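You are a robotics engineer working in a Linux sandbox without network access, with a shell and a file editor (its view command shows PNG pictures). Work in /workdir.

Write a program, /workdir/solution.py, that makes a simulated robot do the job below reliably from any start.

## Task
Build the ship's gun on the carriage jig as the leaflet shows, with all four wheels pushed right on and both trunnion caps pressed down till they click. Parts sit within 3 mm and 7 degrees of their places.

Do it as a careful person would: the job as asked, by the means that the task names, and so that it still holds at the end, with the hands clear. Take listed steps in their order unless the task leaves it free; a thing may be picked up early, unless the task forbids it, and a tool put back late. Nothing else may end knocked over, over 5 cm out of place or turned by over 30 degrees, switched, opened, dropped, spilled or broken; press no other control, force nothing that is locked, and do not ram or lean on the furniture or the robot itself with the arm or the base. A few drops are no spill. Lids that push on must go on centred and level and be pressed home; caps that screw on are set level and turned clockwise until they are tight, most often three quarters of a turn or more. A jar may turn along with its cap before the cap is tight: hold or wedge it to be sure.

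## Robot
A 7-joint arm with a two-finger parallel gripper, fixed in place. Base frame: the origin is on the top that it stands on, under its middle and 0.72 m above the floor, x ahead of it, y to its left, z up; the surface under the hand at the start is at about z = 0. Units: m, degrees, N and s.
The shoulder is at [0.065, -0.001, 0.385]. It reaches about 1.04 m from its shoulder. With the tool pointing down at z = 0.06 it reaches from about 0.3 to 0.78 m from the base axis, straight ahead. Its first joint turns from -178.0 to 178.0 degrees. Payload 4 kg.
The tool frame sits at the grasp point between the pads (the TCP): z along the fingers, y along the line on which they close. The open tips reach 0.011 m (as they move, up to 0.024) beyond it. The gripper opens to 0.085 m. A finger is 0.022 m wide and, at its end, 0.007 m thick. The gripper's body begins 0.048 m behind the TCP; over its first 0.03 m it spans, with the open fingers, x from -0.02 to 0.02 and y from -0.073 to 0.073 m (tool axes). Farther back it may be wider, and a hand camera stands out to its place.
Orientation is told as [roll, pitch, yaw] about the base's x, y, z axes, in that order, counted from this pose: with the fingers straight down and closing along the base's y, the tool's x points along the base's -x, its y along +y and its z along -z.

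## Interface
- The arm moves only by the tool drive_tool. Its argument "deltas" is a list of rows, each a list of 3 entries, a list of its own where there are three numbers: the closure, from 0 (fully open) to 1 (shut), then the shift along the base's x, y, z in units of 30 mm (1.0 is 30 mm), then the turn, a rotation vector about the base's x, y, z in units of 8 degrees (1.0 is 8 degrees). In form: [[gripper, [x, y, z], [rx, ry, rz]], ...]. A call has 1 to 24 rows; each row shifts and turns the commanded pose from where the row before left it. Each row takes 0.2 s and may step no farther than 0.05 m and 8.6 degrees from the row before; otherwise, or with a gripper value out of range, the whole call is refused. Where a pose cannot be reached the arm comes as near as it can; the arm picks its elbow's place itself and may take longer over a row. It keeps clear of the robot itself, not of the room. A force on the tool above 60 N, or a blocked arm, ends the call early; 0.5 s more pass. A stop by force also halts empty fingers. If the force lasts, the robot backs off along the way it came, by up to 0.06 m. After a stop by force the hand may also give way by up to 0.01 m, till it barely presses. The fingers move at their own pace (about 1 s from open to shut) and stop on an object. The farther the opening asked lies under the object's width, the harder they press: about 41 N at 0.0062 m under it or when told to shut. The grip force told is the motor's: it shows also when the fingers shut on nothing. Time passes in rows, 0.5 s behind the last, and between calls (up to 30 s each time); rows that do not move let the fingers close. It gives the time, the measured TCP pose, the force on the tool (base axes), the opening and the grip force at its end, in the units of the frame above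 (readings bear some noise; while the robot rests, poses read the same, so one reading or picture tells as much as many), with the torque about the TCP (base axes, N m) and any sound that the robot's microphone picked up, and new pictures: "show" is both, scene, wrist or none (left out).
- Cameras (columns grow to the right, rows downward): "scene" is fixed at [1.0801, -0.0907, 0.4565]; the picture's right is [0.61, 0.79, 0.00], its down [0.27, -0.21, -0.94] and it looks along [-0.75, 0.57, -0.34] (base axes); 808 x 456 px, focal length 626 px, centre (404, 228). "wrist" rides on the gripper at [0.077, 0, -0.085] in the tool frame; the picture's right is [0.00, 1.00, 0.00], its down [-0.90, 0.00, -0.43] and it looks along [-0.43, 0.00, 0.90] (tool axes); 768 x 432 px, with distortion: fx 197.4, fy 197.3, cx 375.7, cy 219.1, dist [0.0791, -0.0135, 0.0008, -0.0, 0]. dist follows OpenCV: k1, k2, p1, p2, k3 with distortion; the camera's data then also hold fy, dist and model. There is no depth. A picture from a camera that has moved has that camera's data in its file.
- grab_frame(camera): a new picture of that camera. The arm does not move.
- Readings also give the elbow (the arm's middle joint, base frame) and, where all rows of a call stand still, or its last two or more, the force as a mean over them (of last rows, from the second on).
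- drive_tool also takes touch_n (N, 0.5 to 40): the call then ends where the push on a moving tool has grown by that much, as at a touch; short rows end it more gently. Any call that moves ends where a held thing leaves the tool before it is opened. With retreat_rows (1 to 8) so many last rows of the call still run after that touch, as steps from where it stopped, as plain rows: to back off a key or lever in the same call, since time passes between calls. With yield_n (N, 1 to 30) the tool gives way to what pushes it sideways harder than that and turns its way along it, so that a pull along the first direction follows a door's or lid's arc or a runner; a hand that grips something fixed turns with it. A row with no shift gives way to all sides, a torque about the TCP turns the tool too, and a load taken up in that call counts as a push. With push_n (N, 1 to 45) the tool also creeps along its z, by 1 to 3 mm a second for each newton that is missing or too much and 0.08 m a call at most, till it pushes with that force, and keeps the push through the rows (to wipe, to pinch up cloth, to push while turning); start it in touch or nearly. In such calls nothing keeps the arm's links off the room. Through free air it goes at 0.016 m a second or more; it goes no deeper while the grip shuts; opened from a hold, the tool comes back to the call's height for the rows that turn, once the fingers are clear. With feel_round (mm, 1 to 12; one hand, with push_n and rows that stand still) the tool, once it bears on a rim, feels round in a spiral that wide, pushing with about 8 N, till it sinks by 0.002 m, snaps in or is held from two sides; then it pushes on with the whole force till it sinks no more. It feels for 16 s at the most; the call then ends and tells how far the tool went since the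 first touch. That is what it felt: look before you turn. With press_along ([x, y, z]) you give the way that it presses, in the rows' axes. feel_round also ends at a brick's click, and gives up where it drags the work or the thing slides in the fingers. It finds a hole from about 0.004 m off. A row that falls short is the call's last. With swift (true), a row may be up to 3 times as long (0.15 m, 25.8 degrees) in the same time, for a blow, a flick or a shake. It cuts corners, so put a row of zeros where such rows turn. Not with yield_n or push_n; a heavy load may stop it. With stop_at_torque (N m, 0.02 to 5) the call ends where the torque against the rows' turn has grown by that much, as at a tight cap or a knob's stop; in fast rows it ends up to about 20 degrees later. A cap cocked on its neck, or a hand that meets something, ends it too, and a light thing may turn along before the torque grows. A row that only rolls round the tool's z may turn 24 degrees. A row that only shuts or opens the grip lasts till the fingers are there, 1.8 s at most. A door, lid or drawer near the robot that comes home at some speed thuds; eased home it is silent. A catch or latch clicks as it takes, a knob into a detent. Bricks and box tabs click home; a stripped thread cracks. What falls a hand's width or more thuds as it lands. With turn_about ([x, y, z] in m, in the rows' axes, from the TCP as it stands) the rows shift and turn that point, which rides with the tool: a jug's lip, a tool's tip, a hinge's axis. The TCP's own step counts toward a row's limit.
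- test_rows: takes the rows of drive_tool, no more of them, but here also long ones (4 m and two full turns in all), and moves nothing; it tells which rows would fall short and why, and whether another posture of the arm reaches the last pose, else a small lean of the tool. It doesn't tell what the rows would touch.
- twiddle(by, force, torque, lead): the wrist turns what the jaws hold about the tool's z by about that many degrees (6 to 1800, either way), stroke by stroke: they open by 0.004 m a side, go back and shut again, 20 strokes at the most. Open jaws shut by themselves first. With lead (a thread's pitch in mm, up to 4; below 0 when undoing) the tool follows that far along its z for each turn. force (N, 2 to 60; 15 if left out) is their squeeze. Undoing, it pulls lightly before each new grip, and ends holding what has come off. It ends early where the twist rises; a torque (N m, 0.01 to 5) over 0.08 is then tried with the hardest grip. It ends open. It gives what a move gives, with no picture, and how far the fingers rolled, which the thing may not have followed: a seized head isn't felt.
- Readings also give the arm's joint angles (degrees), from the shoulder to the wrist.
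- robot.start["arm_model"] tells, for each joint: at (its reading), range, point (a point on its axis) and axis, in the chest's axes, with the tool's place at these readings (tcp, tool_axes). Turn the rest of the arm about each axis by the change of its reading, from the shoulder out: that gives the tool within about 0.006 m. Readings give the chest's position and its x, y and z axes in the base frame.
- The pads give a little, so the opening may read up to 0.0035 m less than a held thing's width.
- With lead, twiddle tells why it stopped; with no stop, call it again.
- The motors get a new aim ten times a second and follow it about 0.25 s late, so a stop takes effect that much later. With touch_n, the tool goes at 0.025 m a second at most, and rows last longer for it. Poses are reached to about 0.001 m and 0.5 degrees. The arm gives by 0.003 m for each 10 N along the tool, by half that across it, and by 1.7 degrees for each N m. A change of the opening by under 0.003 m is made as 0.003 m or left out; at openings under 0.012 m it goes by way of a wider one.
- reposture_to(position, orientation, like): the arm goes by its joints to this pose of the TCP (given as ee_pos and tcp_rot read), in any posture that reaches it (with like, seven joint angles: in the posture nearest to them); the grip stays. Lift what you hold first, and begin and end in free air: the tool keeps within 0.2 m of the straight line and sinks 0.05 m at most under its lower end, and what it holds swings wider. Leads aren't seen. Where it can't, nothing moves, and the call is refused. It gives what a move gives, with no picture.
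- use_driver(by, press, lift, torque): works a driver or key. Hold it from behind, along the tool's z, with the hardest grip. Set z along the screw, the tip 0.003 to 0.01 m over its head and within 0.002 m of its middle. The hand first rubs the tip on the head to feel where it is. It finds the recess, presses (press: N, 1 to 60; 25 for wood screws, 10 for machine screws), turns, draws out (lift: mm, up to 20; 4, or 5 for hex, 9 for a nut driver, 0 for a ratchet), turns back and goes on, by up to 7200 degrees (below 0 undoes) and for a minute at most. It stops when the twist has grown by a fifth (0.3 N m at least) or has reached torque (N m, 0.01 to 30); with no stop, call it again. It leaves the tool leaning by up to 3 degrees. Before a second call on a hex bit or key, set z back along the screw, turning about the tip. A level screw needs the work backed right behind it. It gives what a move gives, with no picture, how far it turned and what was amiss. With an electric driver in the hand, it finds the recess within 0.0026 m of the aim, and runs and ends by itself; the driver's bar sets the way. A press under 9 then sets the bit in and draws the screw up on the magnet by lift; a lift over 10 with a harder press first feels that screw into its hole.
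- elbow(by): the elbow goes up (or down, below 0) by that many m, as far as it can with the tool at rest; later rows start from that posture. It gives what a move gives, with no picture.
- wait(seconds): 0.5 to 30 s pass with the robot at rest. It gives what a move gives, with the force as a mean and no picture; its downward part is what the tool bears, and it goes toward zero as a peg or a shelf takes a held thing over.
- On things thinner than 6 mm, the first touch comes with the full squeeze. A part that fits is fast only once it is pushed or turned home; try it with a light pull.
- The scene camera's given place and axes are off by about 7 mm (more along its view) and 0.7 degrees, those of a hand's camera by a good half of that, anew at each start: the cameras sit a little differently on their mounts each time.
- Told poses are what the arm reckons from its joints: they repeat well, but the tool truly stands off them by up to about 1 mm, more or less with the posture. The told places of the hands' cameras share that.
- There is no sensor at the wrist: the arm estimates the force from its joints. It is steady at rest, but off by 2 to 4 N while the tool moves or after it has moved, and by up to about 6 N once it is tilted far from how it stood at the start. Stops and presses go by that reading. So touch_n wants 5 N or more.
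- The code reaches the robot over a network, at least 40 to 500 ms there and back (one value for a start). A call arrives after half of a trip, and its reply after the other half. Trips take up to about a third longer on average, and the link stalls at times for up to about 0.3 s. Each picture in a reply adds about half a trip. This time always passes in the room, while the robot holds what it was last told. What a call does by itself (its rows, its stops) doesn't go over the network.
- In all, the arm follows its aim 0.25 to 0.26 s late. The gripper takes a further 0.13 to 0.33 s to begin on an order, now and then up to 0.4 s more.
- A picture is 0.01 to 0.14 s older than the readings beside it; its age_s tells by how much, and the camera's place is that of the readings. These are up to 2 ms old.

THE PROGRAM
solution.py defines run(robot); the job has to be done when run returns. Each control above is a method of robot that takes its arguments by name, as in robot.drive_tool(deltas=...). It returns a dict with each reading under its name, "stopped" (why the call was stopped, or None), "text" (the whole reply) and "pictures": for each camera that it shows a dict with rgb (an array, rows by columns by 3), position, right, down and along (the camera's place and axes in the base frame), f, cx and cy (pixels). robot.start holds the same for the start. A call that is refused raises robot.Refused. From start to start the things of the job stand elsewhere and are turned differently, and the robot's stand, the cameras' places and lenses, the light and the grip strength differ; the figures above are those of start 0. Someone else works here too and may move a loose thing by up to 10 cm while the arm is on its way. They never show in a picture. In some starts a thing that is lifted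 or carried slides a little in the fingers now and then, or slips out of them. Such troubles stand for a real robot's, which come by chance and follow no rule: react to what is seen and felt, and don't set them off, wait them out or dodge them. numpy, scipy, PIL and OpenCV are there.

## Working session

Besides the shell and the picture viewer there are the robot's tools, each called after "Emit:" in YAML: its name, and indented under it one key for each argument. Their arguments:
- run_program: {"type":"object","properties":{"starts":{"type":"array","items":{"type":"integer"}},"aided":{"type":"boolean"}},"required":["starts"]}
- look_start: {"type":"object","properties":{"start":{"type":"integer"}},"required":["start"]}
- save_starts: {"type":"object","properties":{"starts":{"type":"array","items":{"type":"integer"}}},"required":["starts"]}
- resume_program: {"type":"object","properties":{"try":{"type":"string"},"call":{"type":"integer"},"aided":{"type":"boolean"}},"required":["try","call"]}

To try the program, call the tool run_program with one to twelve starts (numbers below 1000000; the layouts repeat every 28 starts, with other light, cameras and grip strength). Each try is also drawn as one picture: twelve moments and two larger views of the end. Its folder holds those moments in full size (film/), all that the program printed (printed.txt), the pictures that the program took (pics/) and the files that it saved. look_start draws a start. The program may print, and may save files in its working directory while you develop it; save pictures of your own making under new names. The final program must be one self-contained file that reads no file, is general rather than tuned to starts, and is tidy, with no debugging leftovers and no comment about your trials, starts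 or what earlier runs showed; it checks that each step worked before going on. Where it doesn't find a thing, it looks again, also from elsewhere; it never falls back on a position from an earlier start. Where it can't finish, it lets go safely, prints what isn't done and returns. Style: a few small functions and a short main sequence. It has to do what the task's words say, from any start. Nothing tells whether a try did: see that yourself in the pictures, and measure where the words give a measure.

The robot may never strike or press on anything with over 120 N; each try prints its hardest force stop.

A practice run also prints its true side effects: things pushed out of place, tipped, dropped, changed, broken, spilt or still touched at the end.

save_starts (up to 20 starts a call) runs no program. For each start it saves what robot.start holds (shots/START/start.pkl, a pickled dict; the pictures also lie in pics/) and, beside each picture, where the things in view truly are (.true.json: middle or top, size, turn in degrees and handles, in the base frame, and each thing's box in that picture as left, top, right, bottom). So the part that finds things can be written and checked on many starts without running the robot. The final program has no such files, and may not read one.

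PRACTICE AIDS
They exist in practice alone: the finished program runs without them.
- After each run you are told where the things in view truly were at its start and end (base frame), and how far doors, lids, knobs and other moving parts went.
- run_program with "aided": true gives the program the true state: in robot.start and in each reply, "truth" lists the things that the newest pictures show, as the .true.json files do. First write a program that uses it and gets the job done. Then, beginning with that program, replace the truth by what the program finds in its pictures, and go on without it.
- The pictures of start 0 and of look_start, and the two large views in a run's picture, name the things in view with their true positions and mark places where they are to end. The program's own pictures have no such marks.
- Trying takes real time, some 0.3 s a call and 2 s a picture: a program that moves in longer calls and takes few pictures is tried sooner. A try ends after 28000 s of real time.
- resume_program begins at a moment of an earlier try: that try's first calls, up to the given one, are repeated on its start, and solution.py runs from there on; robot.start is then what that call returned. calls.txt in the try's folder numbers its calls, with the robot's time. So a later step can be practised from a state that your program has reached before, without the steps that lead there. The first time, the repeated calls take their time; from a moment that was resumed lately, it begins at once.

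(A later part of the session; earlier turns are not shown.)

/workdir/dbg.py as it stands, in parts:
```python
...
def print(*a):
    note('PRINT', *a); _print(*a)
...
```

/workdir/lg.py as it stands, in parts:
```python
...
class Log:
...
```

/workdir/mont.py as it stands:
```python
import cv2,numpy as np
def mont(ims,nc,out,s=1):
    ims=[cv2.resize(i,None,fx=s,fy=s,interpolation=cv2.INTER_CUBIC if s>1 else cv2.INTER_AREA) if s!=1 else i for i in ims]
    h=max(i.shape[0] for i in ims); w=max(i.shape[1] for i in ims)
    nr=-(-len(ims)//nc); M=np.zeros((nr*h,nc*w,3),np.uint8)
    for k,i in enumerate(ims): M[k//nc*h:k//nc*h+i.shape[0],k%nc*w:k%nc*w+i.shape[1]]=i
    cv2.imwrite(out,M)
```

View /workdir/v/a.png

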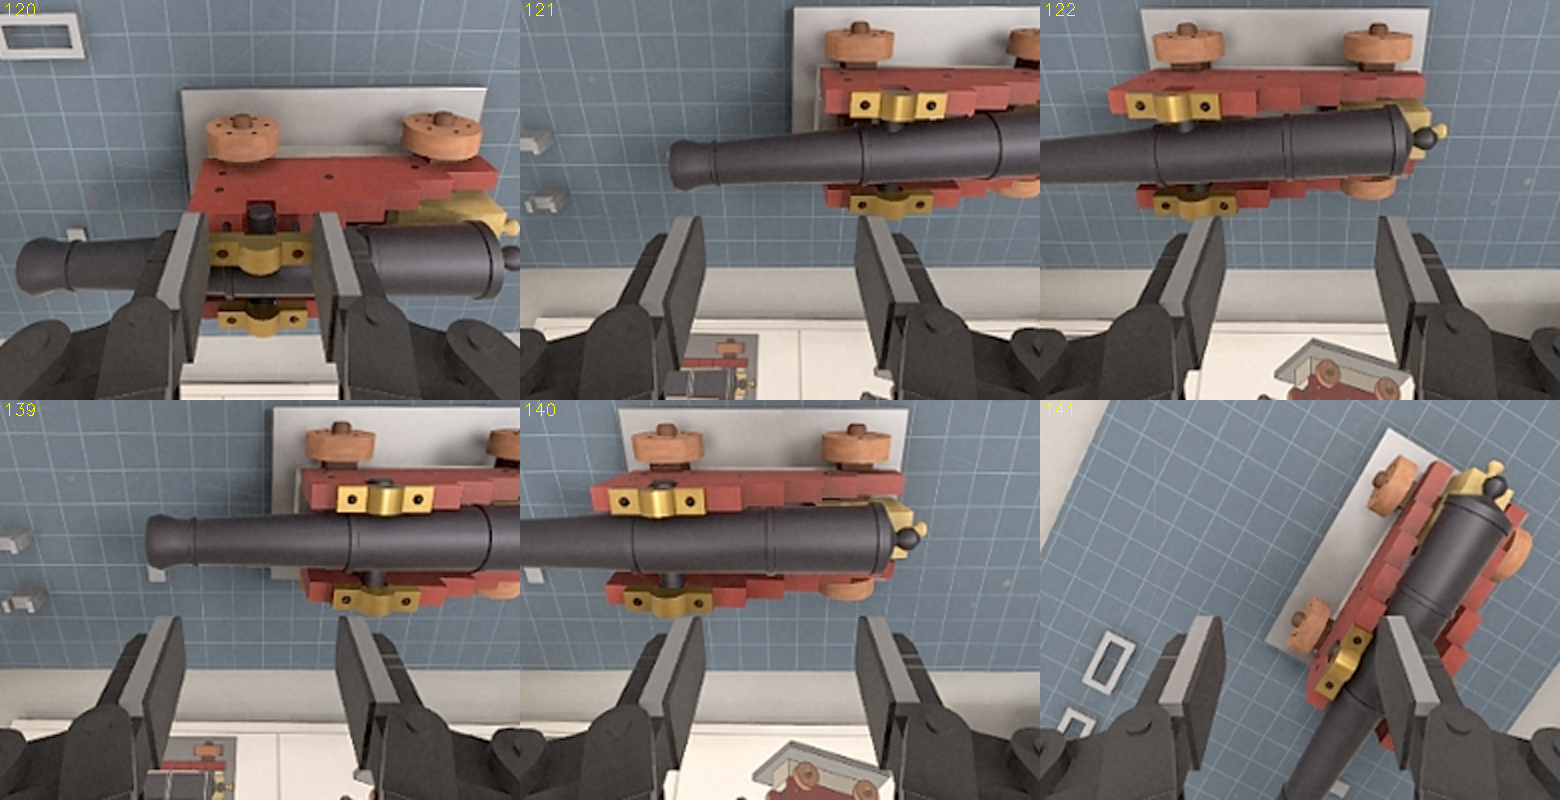

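```bash
cd /workdir; export OMP_NUM_THREADS=1 OPENBLAS_NUM_THREADS=1; cat src/b_hand.py | sed -n 95,242p; grep -n "^CHEEK\|^CAP\|^AXLE" -A7 src/a_geom.py | head -70; python3 - <<'E'
from lg import *
L=Log('025_start14')
for q in L.quiet:
    if q[1]=='joints' and (374<=q[0]<=394 or 318<=q[0]<=323): print(q[0],(np.array(q[3])*1000).round(1),q[4],q[5])
E
```

```text
            step = turn(axis, angle)
            step[:3, 3] = point - step[:3, :3] @ point
            pose = pose @ step
        return pose @ self.tool, np.array(points), np.array(axes)

    def wrist(self, goal):
        """Where the wrist is from the shoulder, and the share of the arm's length that this takes."""
        upper, lower, hand = norm(np.diff([*self.points[1::2], self.tool[:3, 3]], axis=0))
        wrist = apply(goal, -Z * hand) - self.base
        return wrist, norm(wrist - 5 * unit(wrist * [1, 1, 0])) / (upper + lower)

    def within_reach(self, goal):
        return 0.335 < self.wrist(goal)[1] < 0.982

    def drawn_in(self, goal):
        """A pose, brought towards the shoulder if it is too far off."""
        wrist, share = self.wrist(goal)
        level = wrist * [1, 1, 0]
        return shift(*-level * max(0, 1 - 0.98 / share) * (norm(wrist) / norm(level)) ** 2) @ goal

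    def solve(self, goal):
        """The joints at a tool pose, or None where it is out of reach."""
        if not self.within_reach(goal):
            return None
        wrist = self.wrist(goal)[0]
        bearing = heading(wrist)
        joints = np.array([bearing, 45, 0, 80, 0, 55, wrap(heading(goal[:3, 0]) - bearing)])
        free = [0, 1, 3, 4, 5, 6]
        for _ in range(40):
            tool, points, axes = self.forward(joints)
            error = np.r_[(goal - tool)[:3, 3] / 5, rotation_vector(goal @ inv(tool))]
            if norm(error) < 0.3:
                return wrap(joints)
            slopes = np.c_[np.radians(np.cross(axes, tool[:3, 3] - points)) / 5, axes][free].T
            step = np.linalg.solve(slopes.T @ slopes + 0.003 * np.eye(6), slopes.T @ error)
            joints[free] += step * min(1, 30 / abs(step).max())
        return None

    def strain(self, goal):
        """A cost for a pose that grows as the joints near their ends."""
        joints = self.solve(goal)
        if joints is None or (abs(joints) > [165, 120, 90, 144.5, 75, 108, 158]).any():
            return np.inf
        return (max(0, abs(joints[6]) - 110) / 20 + max(0, abs(joints[4]) - 40) / 15
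                + max(0, 35 - joints[3]) / 12 + max(0, joints[3] - 138) / 6)

    def winding(self, goal):
        """The tool's spin, counted through the joints and so not wrapped."""
        joints = self.solve(goal)
        return joints[0] + joints[6] - 0.5 * joints[4]


def lean_and_spin(pose):
    """Splits a tool's orientation into its lean from straight down and its spin."""
    axis = np.cross(-Z, pose[:3, 2])
    lean = unit(axis) * np.degrees(np.arctan2(norm(axis), -pose[2, 2]))
    return lean, heading((turn(-lean) @ pose @ DOWN)[:3, 0])


class Arm:
    """Moves the tool, and keeps the commanded pose and the latest readings."""

    def __init__(self, robot):
        self.robot, self.reply = robot, robot.start
        self.kinematics = Kinematics(robot.start)
        self.drift, self.clicks = np.zeros(6), 0
        self.aim = self.pose
        self.closure = 1 - min(self.gap / FULL_GAP, 1)

    @property
    def told(self):
        pose = shift(*np.multiply(self.reply["ee_pos"], 1000))
        pose[:3, :3] = Rotation.from_euler("xyz", self.reply["tcp_rot"], degrees=True).as_matrix()
        return pose @ DOWN

    @property
    def pose(self):
        return displaced(self.told, self.drift)

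    def correct(self, pose):
        """Takes note of where the tool is seen to be, evening out the readings' noise."""
        change = 0.7 * displacement(self.pose, pose)
        self.aim, self.drift = displaced(self.aim, change), self.drift + change

    @property
    def gap(self):
        return self.reply["finger_gap"] * 1000

    @property
    def force(self):
        return np.array(self.reply["contact_force"])

    def listen(self, reply):
        self.clicks += any(word in str(reply.get("heard")) for word in ("snap", "click"))
        return reply

    def follow(self, poses, **options):
        """Drives through poses, one to a row. Returns whether it got to the end."""
        for first in range(0, len(poses), 24):
            chain = [self.aim] + poses[first:first + 24]
            rows = [[float(self.closure), ((b - a)[:3, 3] / 30).tolist(),
                     (rotation_vector(b @ inv(a)) / 8).tolist()] for a, b in zip(chain, chain[1:])]
            self.reply = self.listen(self.robot.drive_tool(deltas=rows, show="none", **options))
            self.aim = chain[-1]
            if self.reply["stopped"] or "out of reach" in self.reply["text"]:
                self.aim = self.pose
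                return False
        return True

    def spin_to(self, goal):
        """About how far the tool has to spin to a goal, the way round that the last joint allows."""
        now = self.reply["joint angles"]
        if self.kinematics.solve(goal) is None:
            return 0
        return self.kinematics.winding(goal) - (now[0] + now[6] - 0.8 * now[2] - 0.5 * now[4])

    def route(self, start, goal, step=40.0, rough_spin=0):
        """Poses on the straight way to a goal."""
        (lean0, spin0), (lean1, spin1) = lean_and_spin(start), lean_and_spin(goal)
        spin = rough_spin + wrap(spin1 - spin0 - rough_spin)
        way = (goal - start)[:3, 3]
        count = int(np.ceil(max(norm(way) / step, (abs(spin) + norm(lean1 - lean0)) / 8) - 1e-6))
        return [shift(*(start[:3, 3] + t * way)) @ turn(lean0 + t * (lean1 - lean0))
                @ turn(Z, spin0 + t * spin) @ DOWN for t in np.arange(1, count + 1) / count]

    def move(self, goal, step=40.0, **options):
        return self.follow(self.route(self.aim, goal, step), **options)

    def swing(self, goal):
        return self.follow(self.route(self.aim, goal, rough_spin=self.spin_to(goal)))

    def settle(self, goal, within, way=Z):
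        """Moves to a pose close by, and makes up for what the joints miss it by across the way."""
        self.move(goal, 8)
        for _ in range(6):
            miss = displacement(self.pose, goal)
            note(None, "settle", _, miss)
            if max(norm(np.cross(miss[:3], way)), abs(miss[:3] @ way) / 2, norm(miss[3:])) < within:
                break
            self.follow([displaced(goal, 0.7 * miss.clip(-3, 3))])
            self.aim = goal

    def open_to(self, gap):
        self.closure = 1 - np.clip(gap / FULL_GAP, 0, 1)
        self.follow([self.aim])

    def picture(self, camera="wrist"):
        return self.listen(self.robot.grab_frame(camera=camera))["pictures"][camera]
196:AXLE = Shape(
197-    crosswise(prism([(-30, 0), *notch(0, 40.4, 0, 3), (30, 0), (30, 20),
198-                     *notch(20, 9.8, 20, -5, 0.6)[::-1], *notch(-20, 9.8, 20, -5, 0.6)[::-1],
199-                     (-30, 20)], 7)),
200-    crosswise(lathe(mirrored([(29, 4.4), (42, 4.4), (45, 2.9), (45, 0)]))) + 10 * Z)
201-PIN = apply(turn(Y, -90), lathe([(46, 0), (46, 1.5), (51, 1.5), (53, 0.4), (53, 0)], 12))
202:CHEEK = Shape(
203-    prism([(-63, 0), *notch(-43, 14.4, 0, 5), *notch(45, 14.4, 0, 5), (63, 0), (63, 47),
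204-           *notch(37, 10.6, 47, -9, 0.5)[::-1], (7, 47), (7, 39), (-9, 39), (-9, 31), (-25, 31),
205-           (-25, 23), (-41, 23), (-41, 16), (-63, 16)], 4.55), PIN + 25 * X, PIN + 49 * X)
206-WHEEL = Shape(crosswise(lathe([(-5, 4.6), (-5, 15.8), (5, 15.8), (5, 4.6), (-5, 4.6)], 48)))
207-QUOIN = Shape(
208-    prism([(-20, 0), *notch(0, 14.4, 0, 5), (20, 0), (20, 13), (-4, 23), (-20, 23)], 11),
209-    lathe([(-30.3, 0), (-30.3, 1.5), (-28.4, 3.5), (-26, 3.6), (-23.4, 2), (-19, 2)], 16) + 17 * Z)
--
215:CAP = Shape(prism([(-17, 0), (-5.5, 0), (-4.5, 1.3), (4.5, 1.3), (5.5, 0), (17, 0), (17, 5),
216-                   *[(7.2 * np.cos(a), 2.3 + 7.2 * np.sin(a))
217-                     for a in np.radians(np.linspace(22, 158, 11))], (-17, 5)], 4.6), spacing=1)
218-JIG = Shape(
219-    prism([(-62, 9), (62, 9), (62, 35), *notch(44, 14.4, 35, -7)[::-1],
220-           *notch(-44, 14.4, 35, -7)[::-1], (-62, 35)], 20),
221-    block(-74.5, 74.5, -49.5, 49.5, 0, 9.8), spacing=2.5)
222-
319 [229.  435.6 123. ] [1.0, -1.6, 1.2] 0.0339
320 [229.5 435.7 116.6] [-0.3, -2.9, 8.8] 0.0339
321 [229.3 435.5 116.7] [1.7, -0.8, -0.4] 0.048
322 [230.1 435.2 144.9] [0.1, -1.3, -0.8] 0.048
323 [264.3 390.8 155.6] [-0.9, -0.7, 0.9] 0.048
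374 [279.5 436.3 123.6] [-0.9, -1.1, 0.6] 0.0339
375 [280.8 434.9 122.3] [0.9, 0.3, 0.2] 0.0339
376 [279.9 435.9 122.4] [1.0, -0.8, 0.7] 0.0339
377 [280.5 436.2 117.8] [0.6, -3.6, 11.3] 0.0339
378 [280.8 436.9 117.6] [0.1, -3.0, 10.0] 0.0339
379 [279.4 436.3 134.5] [1.0, -0.8, -0.4] 0.0339
380 [280.  436.2 184.4] [0.0, -1.7, 0.2] 0.0339
381 [224.6 445.3 151.2] [1.6, 0.4, 0.9] 0.0339
383 [224.1 354.7 152.1] [1.9, -0.9, 0.2] 0.0339
385 [279.6 436.2 139.8] [0.9, -0.9, 0.0] 0.0339
387 [279.5 436.5 126.8] [0.3, 0.0, 1.8] 0.0339
389 [279.4 436.3 123.9] [0.6, -0.8, 1.6] 0.0339
390 [279.5 436.4 124.2] [0.1, -0.3, 1.0] 0.0339
391 [280.7 437.2 117.8] [0.5, -3.2, 8.7] 0.0339
392 [280.4 437.  117.4] [1.7, -1.0, 1.6] 0.0477
393 [280.  436.5 145.9] [0.7, -0.3, 0.7] 0.0477
394 [244.8 481.3 155.6] [1.2, -0.4, 0.3] 0.0477
```

```bash
cd /workdir; for s in 1 2 3 5 9 10 14 15 17 19; do echo "== $s"; grep -v "seated 0.00" runs/025_start$s/x_notes.txt | awk '/plan (left|right) trunnion/{f=1} f' | grep -E "  at |HEARD|press|check .* cap|PRINT" | uniq | cut -c1-130 | head -16; done
```

```text
== 1
383 p120 HEARD 'snap'
383 p120   at [ 0.0 -0.4  0.3] [-1.9 -1.0  7.1]
389 p122   check left trunnion cap [-0.2 -0.5  0.8 -6.8  0.1 -0.7] apart 1.51 seated 0.49 free 0.66
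430 p135   at [ 0.2 -0.4  1.3] [-2.5 -0.3  8.2]
436 p137   check right trunnion cap [ 0.0 -0.0  1.7  5.1  0.2  0.3] apart 2.23 seated 0.51 free 0.73
442 p138   press 3 [0.0 0.6 1.3] [ 0.2 -1.4  7.2]
443 p138   press 5 [0.2 0.8 1.2] [ 0.1 -2.4 10.2]
444 p138   press 7 [1.0 1.2 1.0] [ 0.0 -3.9 14.1]
445 p138 HEARD 'snap'
445 p138   press 9 [1.1 1.1 0.0] [-1.0 -4.7 16.0]
454 p142   check left trunnion cap [-0.2  0.2  0.5 -1.6  0.7 -0.1] apart 0.92 seated 0.48 free 0.66
454 p142   check right trunnion cap [ 0.2 -0.2  0.5 -0.2  0.5 -0.2] apart 0.68 seated 0.58 free 0.73
456 p142 PRINT The gun is built.
456 p142 PRINT real 960 cpu 122 calls 456 pics 142
== 2
400 p122   at [ 0.4 -0.1  2.2] [ 0.6 -4.3  9.3]
406 p124   check left trunnion cap [ 0.6 -1.4  1.7 -8.4  0.3  0.3] apart 2.93 seated 0.17 free 0.46
415 p125   press 3 [0.3 0.7 1.3] [-0.8 -1.3  8.5]
416 p125   press 5 [0.6 0.9 1.2] [-1.4 -2.8 12.4]
417 p125   press 7 [0.4 0.9 1.0] [-1.1 -2.2 15.4]
418 p125 HEARD 'snap'
418 p125   press 9 [ 0.7  0.9 -0.1] [-1.6 -3.4 18.0]
463 p138   at [ 0.6 -0.1  1.3] [ 0.8 -2.4  6.3]
469 p140   check right trunnion cap [ 0.1  0.9  1.8  8.1 -0.2 -0.2] apart 2.69 seated 0.34 free 0.68
474 p141   press 3 [0.2 0.8 0.9] [ 0.6 -1.7  7.2]
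475 p141   press 5 [0.6 1.0 0.7] [ 0.5 -2.3 10.7]
476 p141   press 7 [1.1 0.9 0.5] [ 0.6 -2.8 12.1]
477 p141 HEARD 'snap'
477 p141   press 9 [ 1.2  1.0 -0.4] [ 0.5 -3.2 14.1]
486 p145   check left trunnion cap [ 0.1 -0.2  0.4 -1.5  0.4  0.1] apart 0.73 seated 0.58 free 0.59
486 p145   check right trunnion cap [ 0.1 -0.1  0.5  0.0  0.1 -0.2] apart 0.58 seated 0.50 free 0.59
== 3
329 p105 PRINT the trunnion cap is not where it was
376 p121   at [ 0.6 -0.5  1.1] [ 0.0 -0.4  6.2]
382 p123   check left trunnion cap [ 0.3 -0.7  2.2 -5.7  0.7  0.2] apart 3.00 seated 0.28 free 0.75
387 p124   press 3 [0.8 0.9 1.0] [-0.6 -2.2  7.2]
388 p124 HEARD 'snap'
388 p124   press 5 [0.8 0.7 0.2] [-0.2 -2.8  9.1]
430 p137   at [ 0.1 -0.2  0.4] [-1.4 -2.0  4.7]
436 p139   check right trunnion cap [ 0.1  0.4  2.0  8.3 -0.7 -0.3] apart 2.83 seated 0.44 free 0.74
441 p140   press 3 [1.3 0.6 0.8] [ 0.0 -1.2  6.7]
442 p140   press 5 [1.7 0.7 0.7] [-0.4 -1.8 10.1]
443 p140   press 7 [1.8 0.9 0.5] [-0.9 -3.1 13.4]
444 p140 HEARD 'snap'
444 p140   press 9 [ 1.4  0.7 -0.3] [-1.2 -4.1 15.4]
453 p144   check right trunnion cap [ 0.2 -0.5  0.7 -0.4  0.2 -0.5] apart 0.90 seated 0.39 free 0.71
453 p144   check left trunnion cap [ 0.0  0.3  0.7 -0.5  0.9  0.4] apart 0.99 seated 0.46 free 0.57
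455 p144 PRINT The gun is built.
== 5
367 p110   at [ 0.5 -0.6  0.6] [-0.7 -0.8  8.2]
373 p112   check left trunnion cap [ 0.2  0.8  1.8 10.0 -0.1 -0.2] apart 2.68 seated 0.43 free 0.50
378 p113   press 3 [0.8 0.5 0.5] [ 0.2 -0.3  8.4]
379 p113   press 5 [0.8 0.6 0.4] [ 0.3 -0.8 10.5]
380 p113   press 7 [0.9 0.7 0.2] [-0.1 -1.9 14.3]
381 p113 HEARD 'snap'
381 p113   press 9 [ 0.9  0.4 -0.7] [-0.1 -2.7 16.3]
425 p126   at [ 0.9 -0.3  1.4] [ 1.1 -1.1  8.3]
431 p128   check right trunnion cap [0.4 0.6 1.8 5.2 0.3 0.4] apart 2.32 seated 0.36 free 0.60
436 p129   press 3 [0.9 0.8 0.3] [-0.9 -1.4  6.9]
437 p129   press 5 [1.4 1.0 0.1] [-0.8 -3.3 11.0]
438 p129   press 7 [1.6 1.1 0.3] [-0.9 -3.9 14.6]
439 p129 HEARD 'snap'
439 p129   press 9 [ 1.5  1.1 -0.7] [-1.3 -3.8 15.9]
448 p133   check left trunnion cap [ 0.0 -0.1  0.6 -1.5  0.5 -0.2] apart 0.84 seated 0.60 free 0.64
448 p133   check right trunnion cap [ 0.3 -0.1  0.5 -0.7  0.2 -0.1] apart 0.70 seated 0.58 free 0.71
== 9
447 p140   at [-0.3 -0.7  0.7] [-0.5  0.1  7.4]
453 p142   check left trunnion cap [-0.2  0.7  1.8  9.0  0.3  0.1] apart 2.66 seated 0.40 free 0.53
458 p143   press 3 [0.2 1.2 1.0] [ 1.2 -0.7  6.8]
459 p143   press 5 [0.4 1.3 0.8] [ 1.0 -1.3 10.2]
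460 p143 HEARD 'snap'
460 p143   press 7 [ 0.4  1.4 -0.3] [-1.4 -1.1 12.9]
481 p149   at [-0.3 -1.3  1.1] [-0.9 -0.1  8.8]
487 p151   check right trunnion cap [-0.4  0.1  1.9  5.7  0.8  0.0] apart 2.63 seated 0.47 free 0.71
492 p152   press 3 [0.4 2.0 0.8] [-2.7 -0.4  5.5]
493 p152   press 5 [0.5 2.2 0.7] [-3.0 -0.5  7.6]
494 p152 HEARD 'snap'
494 p152   press 7 [ 0.2  1.8 -0.3] [-3.7  0.8  9.9]
504 p156   check left trunnion cap [-0.3 -0.0  0.1 -1.1  0.3  0.3] apart 0.37 seated 0.62 free 0.65
504 p156   check right trunnion cap [-0.2 -0.5  0.6  1.8  0.2 -0.0] apart 1.11 seated 0.33 free 0.61
506 p156 PRINT The gun is built.
506 p156 PRINT real 981 cpu 128 calls 506 pics 156
== 10
338 p107   at [0.5 0.0 1.1] [-1.4 -3.9  8.8]
344 p109   check left trunnion cap [ 0.0 -0.0  1.9 -3.6  0.3 -0.2] apart 2.23 seated 0.38 free 0.43
350 p110   press 3 [0.6 0.5 0.6] [ 1.0 -1.9  6.1]
351 p110 HEARD 'snap'
351 p110   press 5 [ 0.8  0.1 -0.2] [ 1.0 -2.8  8.4]
393 p123   at [0.3 0.2 0.8] [-2.2 -1.3  8.1]
399 p125   check right trunnion cap [ 0.2 -0.1  1.8  1.5  0.1  0.2] apart 1.99 seated 0.44 free 0.61
407 p126   press 3 [0.8 0.9 1.0] [ 0.0 -2.5  7.1]
408 p126   press 5 [0.7 1.1 0.8] [ 0.1 -2.5  8.6]
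409 p126 HEARD 'snap'
409 p126   press 7 [ 0.6  0.8 -0.3] [ 0.0 -2.9 10.6]
418 p130   check left trunnion cap [-0.1  0.1  0.4 -1.5  0.5 -0.0] apart 0.68 seated 0.56 free 0.68
418 p130   check right trunnion cap [ 0.1 -0.1  0.4 -0.4  0.1 -0.3] apart 0.45 seated 0.65 free 0.74
420 p130 PRINT The gun is built.
420 p130 PRINT real 860 cpu 114 calls 420 pics 130
== 14
320 p101   at [ 0.1 -0.3  1.1] [-0.3 -2.9  8.8]
326 p103   check left trunnion cap [ 0.1  0.3  1.7 -0.1  0.0 -0.3] apart 1.78 seated 0.36 free 0.43
331 p104   press 3 [0.7 0.3 1.2] [-1.3 -2.4  9.1]
332 p104 HEARD 'snap'
332 p104   press 5 [0.4 0.5 0.2] [-1.0 -1.9 10.0]
377 p117   at [ 0.5 -0.6  2.6] [ 0.6 -3.6 11.3]
378 p117   at [ 1.1 -1.0  2.4] [ 0.1 -3.0 10.0]
391 p121   at [ 1.0 -0.9  1.3] [ 0.5 -3.2  8.7]
392 p121 HEARD 'snap'
397 p123   check right trunnion cap [ 2.1 -1.7  1.2  9.1  1.4 -0.8] apart 4.44 seated 0.12 free 0.65
397 p123 PRINT the right trunnion cap is not in its place
440 p139   at [ 0.2 -2.4  0.5] [ 1.4 -0.5  6.2]
446 p141   check right trunnion cap [-0.4 -2.4  0.5 10.1 -0.1  0.4] apart 4.32 seated 0.15 free 0.74
446 p141 PRINT the right trunnion cap is not in its place
479 p154 PRINT the fingers missed the trunnion cap
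538 p174 PRINT the fingers missed the trunnion cap
== 15
318 p101 HEARD 'snap'
318 p101   at [-0.4 -0.2  0.0] [-0.6 -0.5  7.3]
324 p103   check left trunnion cap [-0.4 -0.2  0.4  1.2  0.3  0.1] apart 0.76 seated 0.53 free 0.59
342 p109   at [-0.3 -2.1  0.6] [-0.2 -2.0 10.6]
348 p111   check right trunnion cap [-0.6  0.2  1.7 11.9 -0.4  0.2] apart 3.18 seated 0.27 free 0.59
355 p112   press 3 [1.0 0.1 0.8] [-1.7 -1.4  8.8]
356 p112 HEARD 'snap'
356 p112   press 5 [ 0.8  0.6 -0.0] [-2.6 -0.2 11.6]
366 p116   check left trunnion cap [-0.3  0.8  0.0  1.0  0.3  0.3] apart 0.95 seated 0.27 free 0.68
366 p116   check right trunnion cap [-0.3 -0.7  0.2  0.6 -0.2 -0.2] apart 0.93 seated 0.30 free 0.65
368 p116 PRINT The gun is built.
368 p116 PRINT real 808 cpu 117 calls 368 pics 116
== 17
367 p114   at [-0.7 -0.7  1.1] [-2.4 -2.1  9.2]
373 p116   check left trunnion cap [-0.5 -0.4  1.5  0.1  0.3 -0.0] apart 1.73 seated 0.55 free 0.64
378 p117   press 3 [0.0 1.2 0.9] [-2.2  0.3  9.9]
379 p117   press 5 [0.0 1.2 0.8] [-2.6 -0.1 11.9]
380 p117 HEARD 'snap'
380 p117   press 7 [-0.2  1.2 -0.3] [-2.1 -1.7 13.1]
406 p123   at [-0.3 -1.4  1.0] [-0.4 -1.3  6.2]
412 p125   check right trunnion cap [-0.1 -0.5  1.6  0.7 -0.0  0.0] apart 1.80 seated 0.55 free 0.60
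417 p126   press 3 [0.6 1.4 0.9] [-0.2 -0.7  7.8]
418 p126   press 5 [0.6 1.8 0.9] [ 0.4 -0.9  9.3]
419 p126 HEARD 'snap'
419 p126   press 7 [ 0.3  1.5 -0.1] [-0.2 -1.8 11.9]
429 p130   check right trunnion cap [-0.3 -0.5  0.5  0.9  0.2 -0.2] apart 0.87 seated 0.38 free 0.61
429 p130   check left trunnion cap [-0.3  0.1  0.3  0.9 -0.3  0.0] apart 0.52 seated 0.65 free 0.70
431 p130 PRINT The gun is built.
431 p130 PRINT real 846 cpu 116 calls 431 pics 130
== 19
372 p115   at [ 0.1 -1.6  3.5] [ 0.0 -3.3 12.6]
373 p115   at [ 0.4 -1.9  3.3] [-0.4 -1.0  7.3]
385 p119   at [ 0.7 -0.6 -0.1] [ 0.1 -0.7  5.5]
391 p121   check left trunnion cap [ 0.4 -0.0  1.5  9.6 -0.2 -0.2] apart 2.75 seated 0.32 free 0.58
396 p122   press 3 [0.2 0.8 1.0] [-0.1 -0.3  5.3]
397 p122   press 5 [0.5 1.0 0.8] [-0.5 -1.2  9.7]
398 p122 HEARD 'snap'
398 p122   press 7 [ 0.3  0.8 -0.2] [-0.1 -2.3 11.4]
447 p135   at [ 0.2 -0.0  0.8] [-0.5 -1.5  8.7]
453 p137   check right trunnion cap [ 0.2  1.0  1.5  6.7 -0.7  0.5] apart 2.53 seated 0.24 free 0.68
459 p138   press 3 [0.8 0.2 1.0] [-0.2 -0.6  5.2]
460 p138   press 5 [1.3 0.3 0.7] [-0.4 -1.5  8.7]
461 p138 HEARD 'snap'
461 p138   press 7 [ 1.3  0.4 -0.2] [-0.8 -3.4 11.9]
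470 p142   check left trunnion cap [ 0.2 -0.3  0.5 -1.7  0.4 -0.0] apart 0.81 seated 0.64 free 0.66
470 p142   check right trunnion cap [-0.0 -0.0  0.4 -0.5  0.6 -0.5] apart 0.70 seated 0.72 free 0.78
```

```bash
cd /workdir; sed -n '374,394p' runs/025_start14/calls.txt | cut -c1-330; ls runs/025_start14 | head; python3 - <<'E'
import pickle
from lg import *
L=Log('025_start14')
T=L.shots[121]['truth']
print(type(T)); 
for t in (T['things'] if isinstance(T,dict) else T):
    if t['name'] in('carriage cheek','trunnion cap','gun barrel','carriage jig','quoin'): print(t)
E
```

```text
374 594.4 s drive_tool
375 595.3 s drive_tool
376 596.1 s drive_tool
377 598.3 s drive_tool
378 601.5 s drive_tool
379 602.9 s drive_tool
380 604.1 s drive_tool
381 605.7 s drive_tool
382 605.9 s grab_frame
383 607.7 s drive_tool
384 607.9 s grab_frame
385 610.7 s drive_tool
386 610.9 s grab_frame
387 612.9 s drive_tool
388 613.1 s grab_frame
389 614.7 s drive_tool
390 615.6 s drive_tool
391 617.7 s drive_tool
392 619.8 s drive_tool
393 621.2 s drive_tool
394 622.6 s drive_tool
calls.txt
film
film.png
pics
printed.txt
solution.py
x_jig.pkl
x_log.pkl
x_notes.txt
<class 'list'>
{'name': 'carriage cheek', 'centre': [0.276, 0.401, 0.073], 'size': [0.126, 0.009, 0.053], 'yaw': 90.0, 'tilt': 3, 'foot_top_z': [0.044, 0.102]}
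{'name': 'carriage cheek', 'centre': [0.235, 0.399, 0.071], 'size': [0.126, 0.009, 0.053], 'yaw': 90.0, 'tilt': 1, 'foot_top_z': [0.044, 0.097]}
{'name': 'quoin', 'centre': [0.255, 0.35, 0.06], 'size': [0.05, 0.022, 0.023], 'yaw': 90.0, 'tilt': 2, 'foot_top_z': [0.048, 0.073]}
{'name': 'gun barrel', 'centre': [0.255, 0.43, 0.087], 'size': [0.189, 0.048, 0.03], 'yaw': 93.0, 'tilt': 2, 'foot_top_z': [0.07, 0.105]}
{'name': 'trunnion cap', 'centre': [0.234, 0.436, 0.096], 'size': [0.034, 0.009, 0.01], 'yaw': 90.0, 'tilt': 1, 'foot_top_z': [0.091, 0.101]}
{'name': 'trunnion cap', 'centre': [0.277, 0.439, 0.097], 'size': [0.034, 0.009, 0.01], 'yaw': -90.0, 'tilt': 3, 'foot_top_z': [0.091, 0.102]}
{'name': 'carriage jig', 'centre': [0.255, 0.4, 0.027], 'size': [0.15, 0.1, 0.035], 'yaw': 90.0, 'tilt': 0, 'foot_top_z': [0.009, 0.044]}
```

```bash
cd /workdir; cat > solution.py <<'E'
import numpy as np
def show(robot, tag, r=None):
    if r: print(tag, np.round(np.array(r['ee_pos'])*1000,1), r['contact_force'], r['finger_gap'], r.get('heard'), r['stopped'])
    g = robot.grab_frame(camera='wrist')
    print('   ', g.get('heard'), [(t['name'][-5:], [round(c*1000) for c in t['centre']], t['tilt'], t['foot_top_z']) for t in g['truth'] if t['name'] in ('carriage cheek','trunnion cap') and t['centre'][0]>0.26])
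def run(robot):
    c = 1.0
    show(robot, 'start')
    r = robot.drive_tool(deltas=[[c,[0,0,-1.5/30],[0,0,0]]]*7, touch_n=14, show='none'); show(robot,'press',r)
    r = robot.wait(seconds=1); show(robot,'wait',r)
    r = robot.drive_tool(deltas=[[1-48/85,[0,0,0],[0,0,0]]], show='none'); show(robot,'open',r)
    r = robot.drive_tool(deltas=[[1-48/85,[0,0,10/30],[0,0,0]]]*3, show='none'); show(robot,'up',r)
E
```

```text
(no output)
```

Emit:
resume_program:
  try: "025_start14"
  call: 390
  aided: true

```text
start 14: the program ran to its end; ended at 624 s after 9 calls; force stops 0; side effects: none; picture: runs/026_start14/film.png
truly, at the start (base frame, m): axletree middle [0.299, 0.062, 0.016], turned 166.0 degrees; carriage cheek middle [0.18, 0.184, 0.036], turned 90.0 degrees; axletree middle [0.385, 0.085, 0.019], turned -15.0 degrees; carriage cheek middle [0.235, 0.184, 0.036], turned 90.0 degrees; carriage wheel middle [0.33, 0.54, 0.024], turned 90.0 degrees; carriage wheel middle [0.33, 0.602, 0.024], turned 90.0 degrees; carriage wheel middle [0.385, 0.54, 0.024], turned 90.0 degrees; carriage wheel middle [0.404, 0.618, 0.024], turned -108.0 degrees; quoin middle [0.461, 0.273, 0.019], turned -2.0 degrees; gun barrel middle [0.21, 0.623, 0.028], turned 90.0 degrees; trunnion cap middle [0.33, 0.675, 0.021], turned 90.0 degrees; trunnion cap middle [0.385, 0.675, 0.021], turned 90.0 degrees; gun carriage leaflet middle [-0.028, 0.469, 0.133], turned 89.0 degrees; carriage jig middle [0.255, 0.4, 0.027], turned 90.0 degrees; gun carriage board middle [0.29, 0.4, 0.014], turned 90.0 degrees
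truly, at the end (base frame, m): axletree middle [0.255, 0.356, 0.044], turned 90.0 degrees; carriage cheek middle [0.277, 0.401, 0.073], turned 90.0 degrees; axletree middle [0.255, 0.445, 0.044], turned -90.0 degrees; carriage cheek middle [0.235, 0.401, 0.073], turned 90.0 degrees; carriage wheel middle [0.291, 0.445, 0.044], turned 90.0 degrees; carriage wheel middle [0.29, 0.356, 0.044], turned -90.0 degrees; carriage wheel middle [0.22, 0.357, 0.044], turned -90.0 degrees; quoin middle [0.256, 0.351, 0.06], turned 90.0 degrees; gun barrel middle [0.255, 0.432, 0.088], turned 91.0 degrees; trunnion cap middle [0.235, 0.439, 0.097], turned 90.0 degrees; trunnion cap middle [0.28, 0.439, 0.097], turned -90.0 degrees; carriage jig middle [0.255, 0.4, 0.027], turned 90.0 degrees; gun carriage board middle [0.29, 0.4, 0.014], turned 90.0 degrees; gun carriage leaflet middle [-0.028, 0.469, 0.133], turned 89.0 degrees
    None [('cheek', [276, 399, 71], 0, [0.044, 0.097]), ('n cap', [275, 437, 103], 0, [0.098, 0.108])]
press [280.6 437.  117.9] [0.3, -1.9, 8.8] 0.0339 None None
    None [('cheek', [277, 403, 77], 7, [0.043, 0.111]), ('n cap', [278, 443, 98], 7, [0.091, 0.105])]
wait [282.2 437.5 121.9] [1.0, -4.3, 15.9] 0.0224 None None
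    None [('cheek', [277, 404, 77], 7, [0.043, 0.111]), ('n cap', [278, 443, 98], 7, [0.091, 0.105])]
open [282.1 437.2 122.1] [0.8, 0.1, -0.1] 0.048 None None
    None [('cheek', [277, 401, 73], 6, [0.044, 0.102]), ('n cap', [280, 439, 97], 6, [0.091, 0.102])]
up [279.8 436.9 144.6] [0.2, -0.2, -0.1] 0.048 None None
    None [('cheek', [277, 401, 73], 6, [0.044, 0.102]), ('n cap', [280, 439, 97], 6, [0.091, 0.102])]
```

```bash
cd /workdir; export OMP_NUM_THREADS=1 OPENBLAS_NUM_THREADS=1; sed -n 1,175p src/d_fit.py
```

```text
# ---------------------------------------------------------------- finding parts

# Each colour's tint against the mat's (red over green, green over blue, brightness), and spread.
COLOURS = {
    "mat": ((0.0, 0.0, -0.1), (0.06, 0.06, 0.6)),
    "pale": ((0.15, 0.14, 0.45), (0.06, 0.07, 0.4)),
    "black": ((0.19, 0.08, -0.9), (0.06, 0.07, 0.35)),
    "wood": ((0.57, 0.43, -0.4), (0.12, 0.12, 0.7)),
    "red": ((0.9, 0.21, -0.6), (0.2, 0.09, 0.7)),
    "yellow": ((0.34, 0.73, 0.2), (0.12, 0.19, 0.7)),
}


def classify(view, mat):
    """Gives the view a map for each colour: how likely each pixel is to be of it."""
    tint = view.tint - mat
    odds = {name: (1 + (((tint - np.float32(mean)) / np.float32(spread)) ** 2).sum(2) / 6) ** -4
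            for name, (mean, spread) in COLOURS.items()}
    total = sum(odds.values()) + 1e-5
    view.likeness = {name: odd / total for name, odd in odds.items()}


def silhouette(view, shape, pose):
    mask = np.zeros(view.clear.shape, np.uint8)
    eye = apply(inv(pose), view.camera[:3, 3])
    faces = apply(pose, shape.faces[((eye - shape.faces[:, 0]) * shape.normals).sum(1) > 0])
    faces = faces[(apply(inv(view.camera), faces)[..., 2] > 15).all(1)]
    for face in (view.project(faces) * 16).astype(np.int32):
        cv2.fillConvexPoly(mask, face, 1, shift=4)
    return mask


def hidden(eye, points, parts):
    """Which points have a face of one of the parts between them and the eye."""
    rays, covered = points - eye, np.zeros(len(points), bool)
    for part in parts:
        shape, towards = part.kind.shape, part.middle - eye
        near = np.flatnonzero(norm(np.cross(unit(rays), towards)) < shape.radius)
        local = rays[near] @ part.pose[:3, :3]
        faces = shape.faces - apply(inv(part.pose), eye)
        depth = (faces[:, 0] * shape.normals).sum(1)
        faces, normals, depth = faces[depth < 0], shape.normals[depth < 0], depth[depth < 0]
        hit = local @ normals.T < depth - 0.25
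        for k in range(3):
            hit &= local @ np.cross(faces[:, k - 1], faces[:, k]).T <= 0
        covered[near] |= hit.any(1)
    return covered


def visible_edges(view, part, others):
    """The part's edge points in sight, their outward normals in the picture, and which outline it."""
    shape, eye = part.kind.shape, view.camera[:3, 3]
    to_eye = unit(apply(inv(part.pose), eye) - shape.edge)
    left, right = (to_eye * shape.left).sum(1), (to_eye * shape.right).sum(1)
    outline = (left > 0) != (right > 0)
    pick = np.flatnonzero(outline | (shape.sharp & (np.minimum(left, right) > 0.2)))
    points = apply(part.pose, shape.edge[pick])
    pick = pick[view.sees(points) & ~hidden(eye, points, [part, *others])] if len(pick) else pick
    pixels, ahead, outward = (view.project(apply(part.pose, shape.edge[pick] + 0.1 * way[pick]))
                              for way in (0 * shape.along, shape.along, shape.left + shape.right))
    normals = unit(ahead - pixels) @ [[0, 1], [-1, 0]]
    normals *= np.where(((outward - pixels) * normals).sum(1) < 0, -1, 1)[:, None]
    return shape.edge[pick], pixels, normals, outline[pick]


def match_edges(view, part, others, reach):
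    """Looks across each of the part's edges, up to reach pixels, for the edge in the picture.

    Returns the edge points, the pixels found, the normals, a weight and the distance of each.
    """
    points, pixels, normals, outline = visible_edges(view, part, others)
    if len(points) == 0:
        return points, pixels, normals, np.zeros(0), np.zeros(0)
    steps = np.arange(-reach - 2, reach + 2.1, 0.5)
    line = pixels[:, None] + steps[:, None] * normals[:, None]
    strip = line[:, :, None] + np.array([-0.8, 0, 0.8])[:, None] * (normals @ [[0, 1], [-1, 0]])[:, None, None]
    rgb = sample(view.rgb, strip).mean(2)
    change = (rgb[:, 2:] - rgb[:, :-2]) @ [[2, 0, 0.4], [-2, 2, 0.4], [0, -2, 0.2]]
    strength = norm(change)[:, 3:-3] / (rgb.mean((1, 2))[:, None] + 20)
    likeness = sample(view.likeness[part.kind.colour], line)
    inner, outer = likeness[:, :-8], likeness[:, 8:]
    fitting = np.where(outline[:, None], (0.1 + inner) * (1 - 0.6 * outer), 0.6 * inner * outer)
    fitting *= sample(view.clear, line[:, 8:]) * sample(view.clear, line[:, :-8])
    summit = (strength >= np.roll(strength, 1, 1)) & (strength >= np.roll(strength, -1, 1))
    summit[:, [0, -1]] = False
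    worth = summit * np.minimum(strength / 0.15, 1.5) * fitting * np.exp(-(steps[4:-4] / reach) ** 2)
    rows, best = np.arange(len(points)), worth.argmax(1).clip(1, worth.shape[1] - 2)
    place, height = peaks(strength[rows[:, None], best[:, None] + [-1, 0, 1]])
    distance = steps[4] + 0.5 * (best + place - 1)
    weight = summit[rows, best] * fitting[rows, best] * np.clip((height - 0.03) / 0.12, 0, 1)
    return points, pixels + distance[:, None] * normals, normals, weight, distance


def moved(parts, motion):
    return [Part(part.kind, motion @ part.pose) for part in parts]


def fit(parts, views, others, spread, frame=None, reaches=(6, 3, 2)):
    """The motion that lays the edges of the parts, moved as one, on those in the views.

    The spread is how far they may be off, along and about the axes of the frame.
    """
    frame = shift(*parts[0].middle) if frame is None else frame
    values, back = np.zeros(6), inv(frame)
    for reach in reaches:
        copies = moved(parts, frame @ nudge(values) @ back)
        matches, tolerance = [], reach / 5
        for view, (part, copy) in itertools.product(views, zip(parts, copies)):
            rest = [other for other in copies if other is not copy] + others
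            points, pixels, normals, weight, _ = match_edges(view, copy, rest, reach)
            matches.append((view, apply(back @ part.pose, points), pixels, normals,
                            np.sqrt(weight * 250 / max(len(weight), 120))))

        def errors(step):
            pose, rows = frame @ nudge(values + step), [(values + step) / spread]
            for view, points, pixels, normals, scale in matches:
                miss = ((view.project(apply(pose, points)) - pixels) * normals).sum(1) / tolerance
                rows.append(scale * np.sign(miss) * tolerance * np.sqrt(np.log1p(miss ** 2)))
            return np.concatenate(rows)

        values = values + least_squares(errors, np.zeros(6), method="lm", max_nfev=70,
                                        xtol=1e-3, ftol=1e-4).x
    return frame @ nudge(values) @ back


def refit(part, views, others, spread=(8, 8, 4, 8, 8, 10), frame=None, reaches=(6, 3, 2)):
    """A copy of the part, fitted to the views, and its support."""
    copy = Part(part.kind, fit([part], views, others, spread, frame, reaches) @ part.pose)
    return copy, support(copy, views, others)


def visible_skin(view, part, others):
    """Points on the part that the view shows, and their share of those that face it."""
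    shape, eye = part.kind.shape, view.camera[:3, 3]
    points = apply(part.pose, shape.skin[:300])
    facing = (unit(eye - points) * (shape.skin_normals[:300] @ part.pose[:3, :3].T)).sum(1) > 0.3
    shown = facing & view.sees(points) & ~hidden(eye, points, [part, *others])
    return points[shown], shown.sum() / facing.sum()


def visibility(part, views, others):
    return max((visible_skin(view, part, others)[1] for view in views), default=0)


def in_sight(part, views, others):
    return visibility(part, views, others) > 0.35


def support(part, views, others):
    """How well the views bear out the part's pose, from 0 to 1."""
    edges = filled = count = 0
    for view in views:
        *_, weight, distance = match_edges(view, part, others, 2)
        points = visible_skin(view, part, others)[0]
        if len(weight) > 10 and len(points) > 5:
            edges += (np.minimum(weight / 0.4, 1) * np.exp(-(distance / 0.9) ** 2)).sum()
            filled += sample(view.likeness[part.kind.colour], view.project(points)).mean() * len(weight)
            count += len(weight)
    return edges * filled / max(count, 1) ** 2


def group_support(parts, views, others):
    rests = [others + [other for other in parts if other is not part] for part in parts]
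    return np.average([support(part, views, rest) for part, rest in zip(parts, rests)],
                      weights=[visibility(part, views, rest) + 1e-6 for part, rest in zip(parts, rests)])


def sweep(group, views):
    """Rough motions on the board that lay the colours of the jig and its load on those in view."""
    jig, ticks = group[0], np.arange(-126, 127, 6)
    shifts = np.array([(x, y, 0) for x in ticks for y in ticks])
    rim = [(x, y, 0) for x in range(-84, 85, 14) for y in range(-60, 61, 12) if abs(x) == 84 or abs(y) == 60]
    marks, found = [("mat", apply(jig.pose, rim))], []
```

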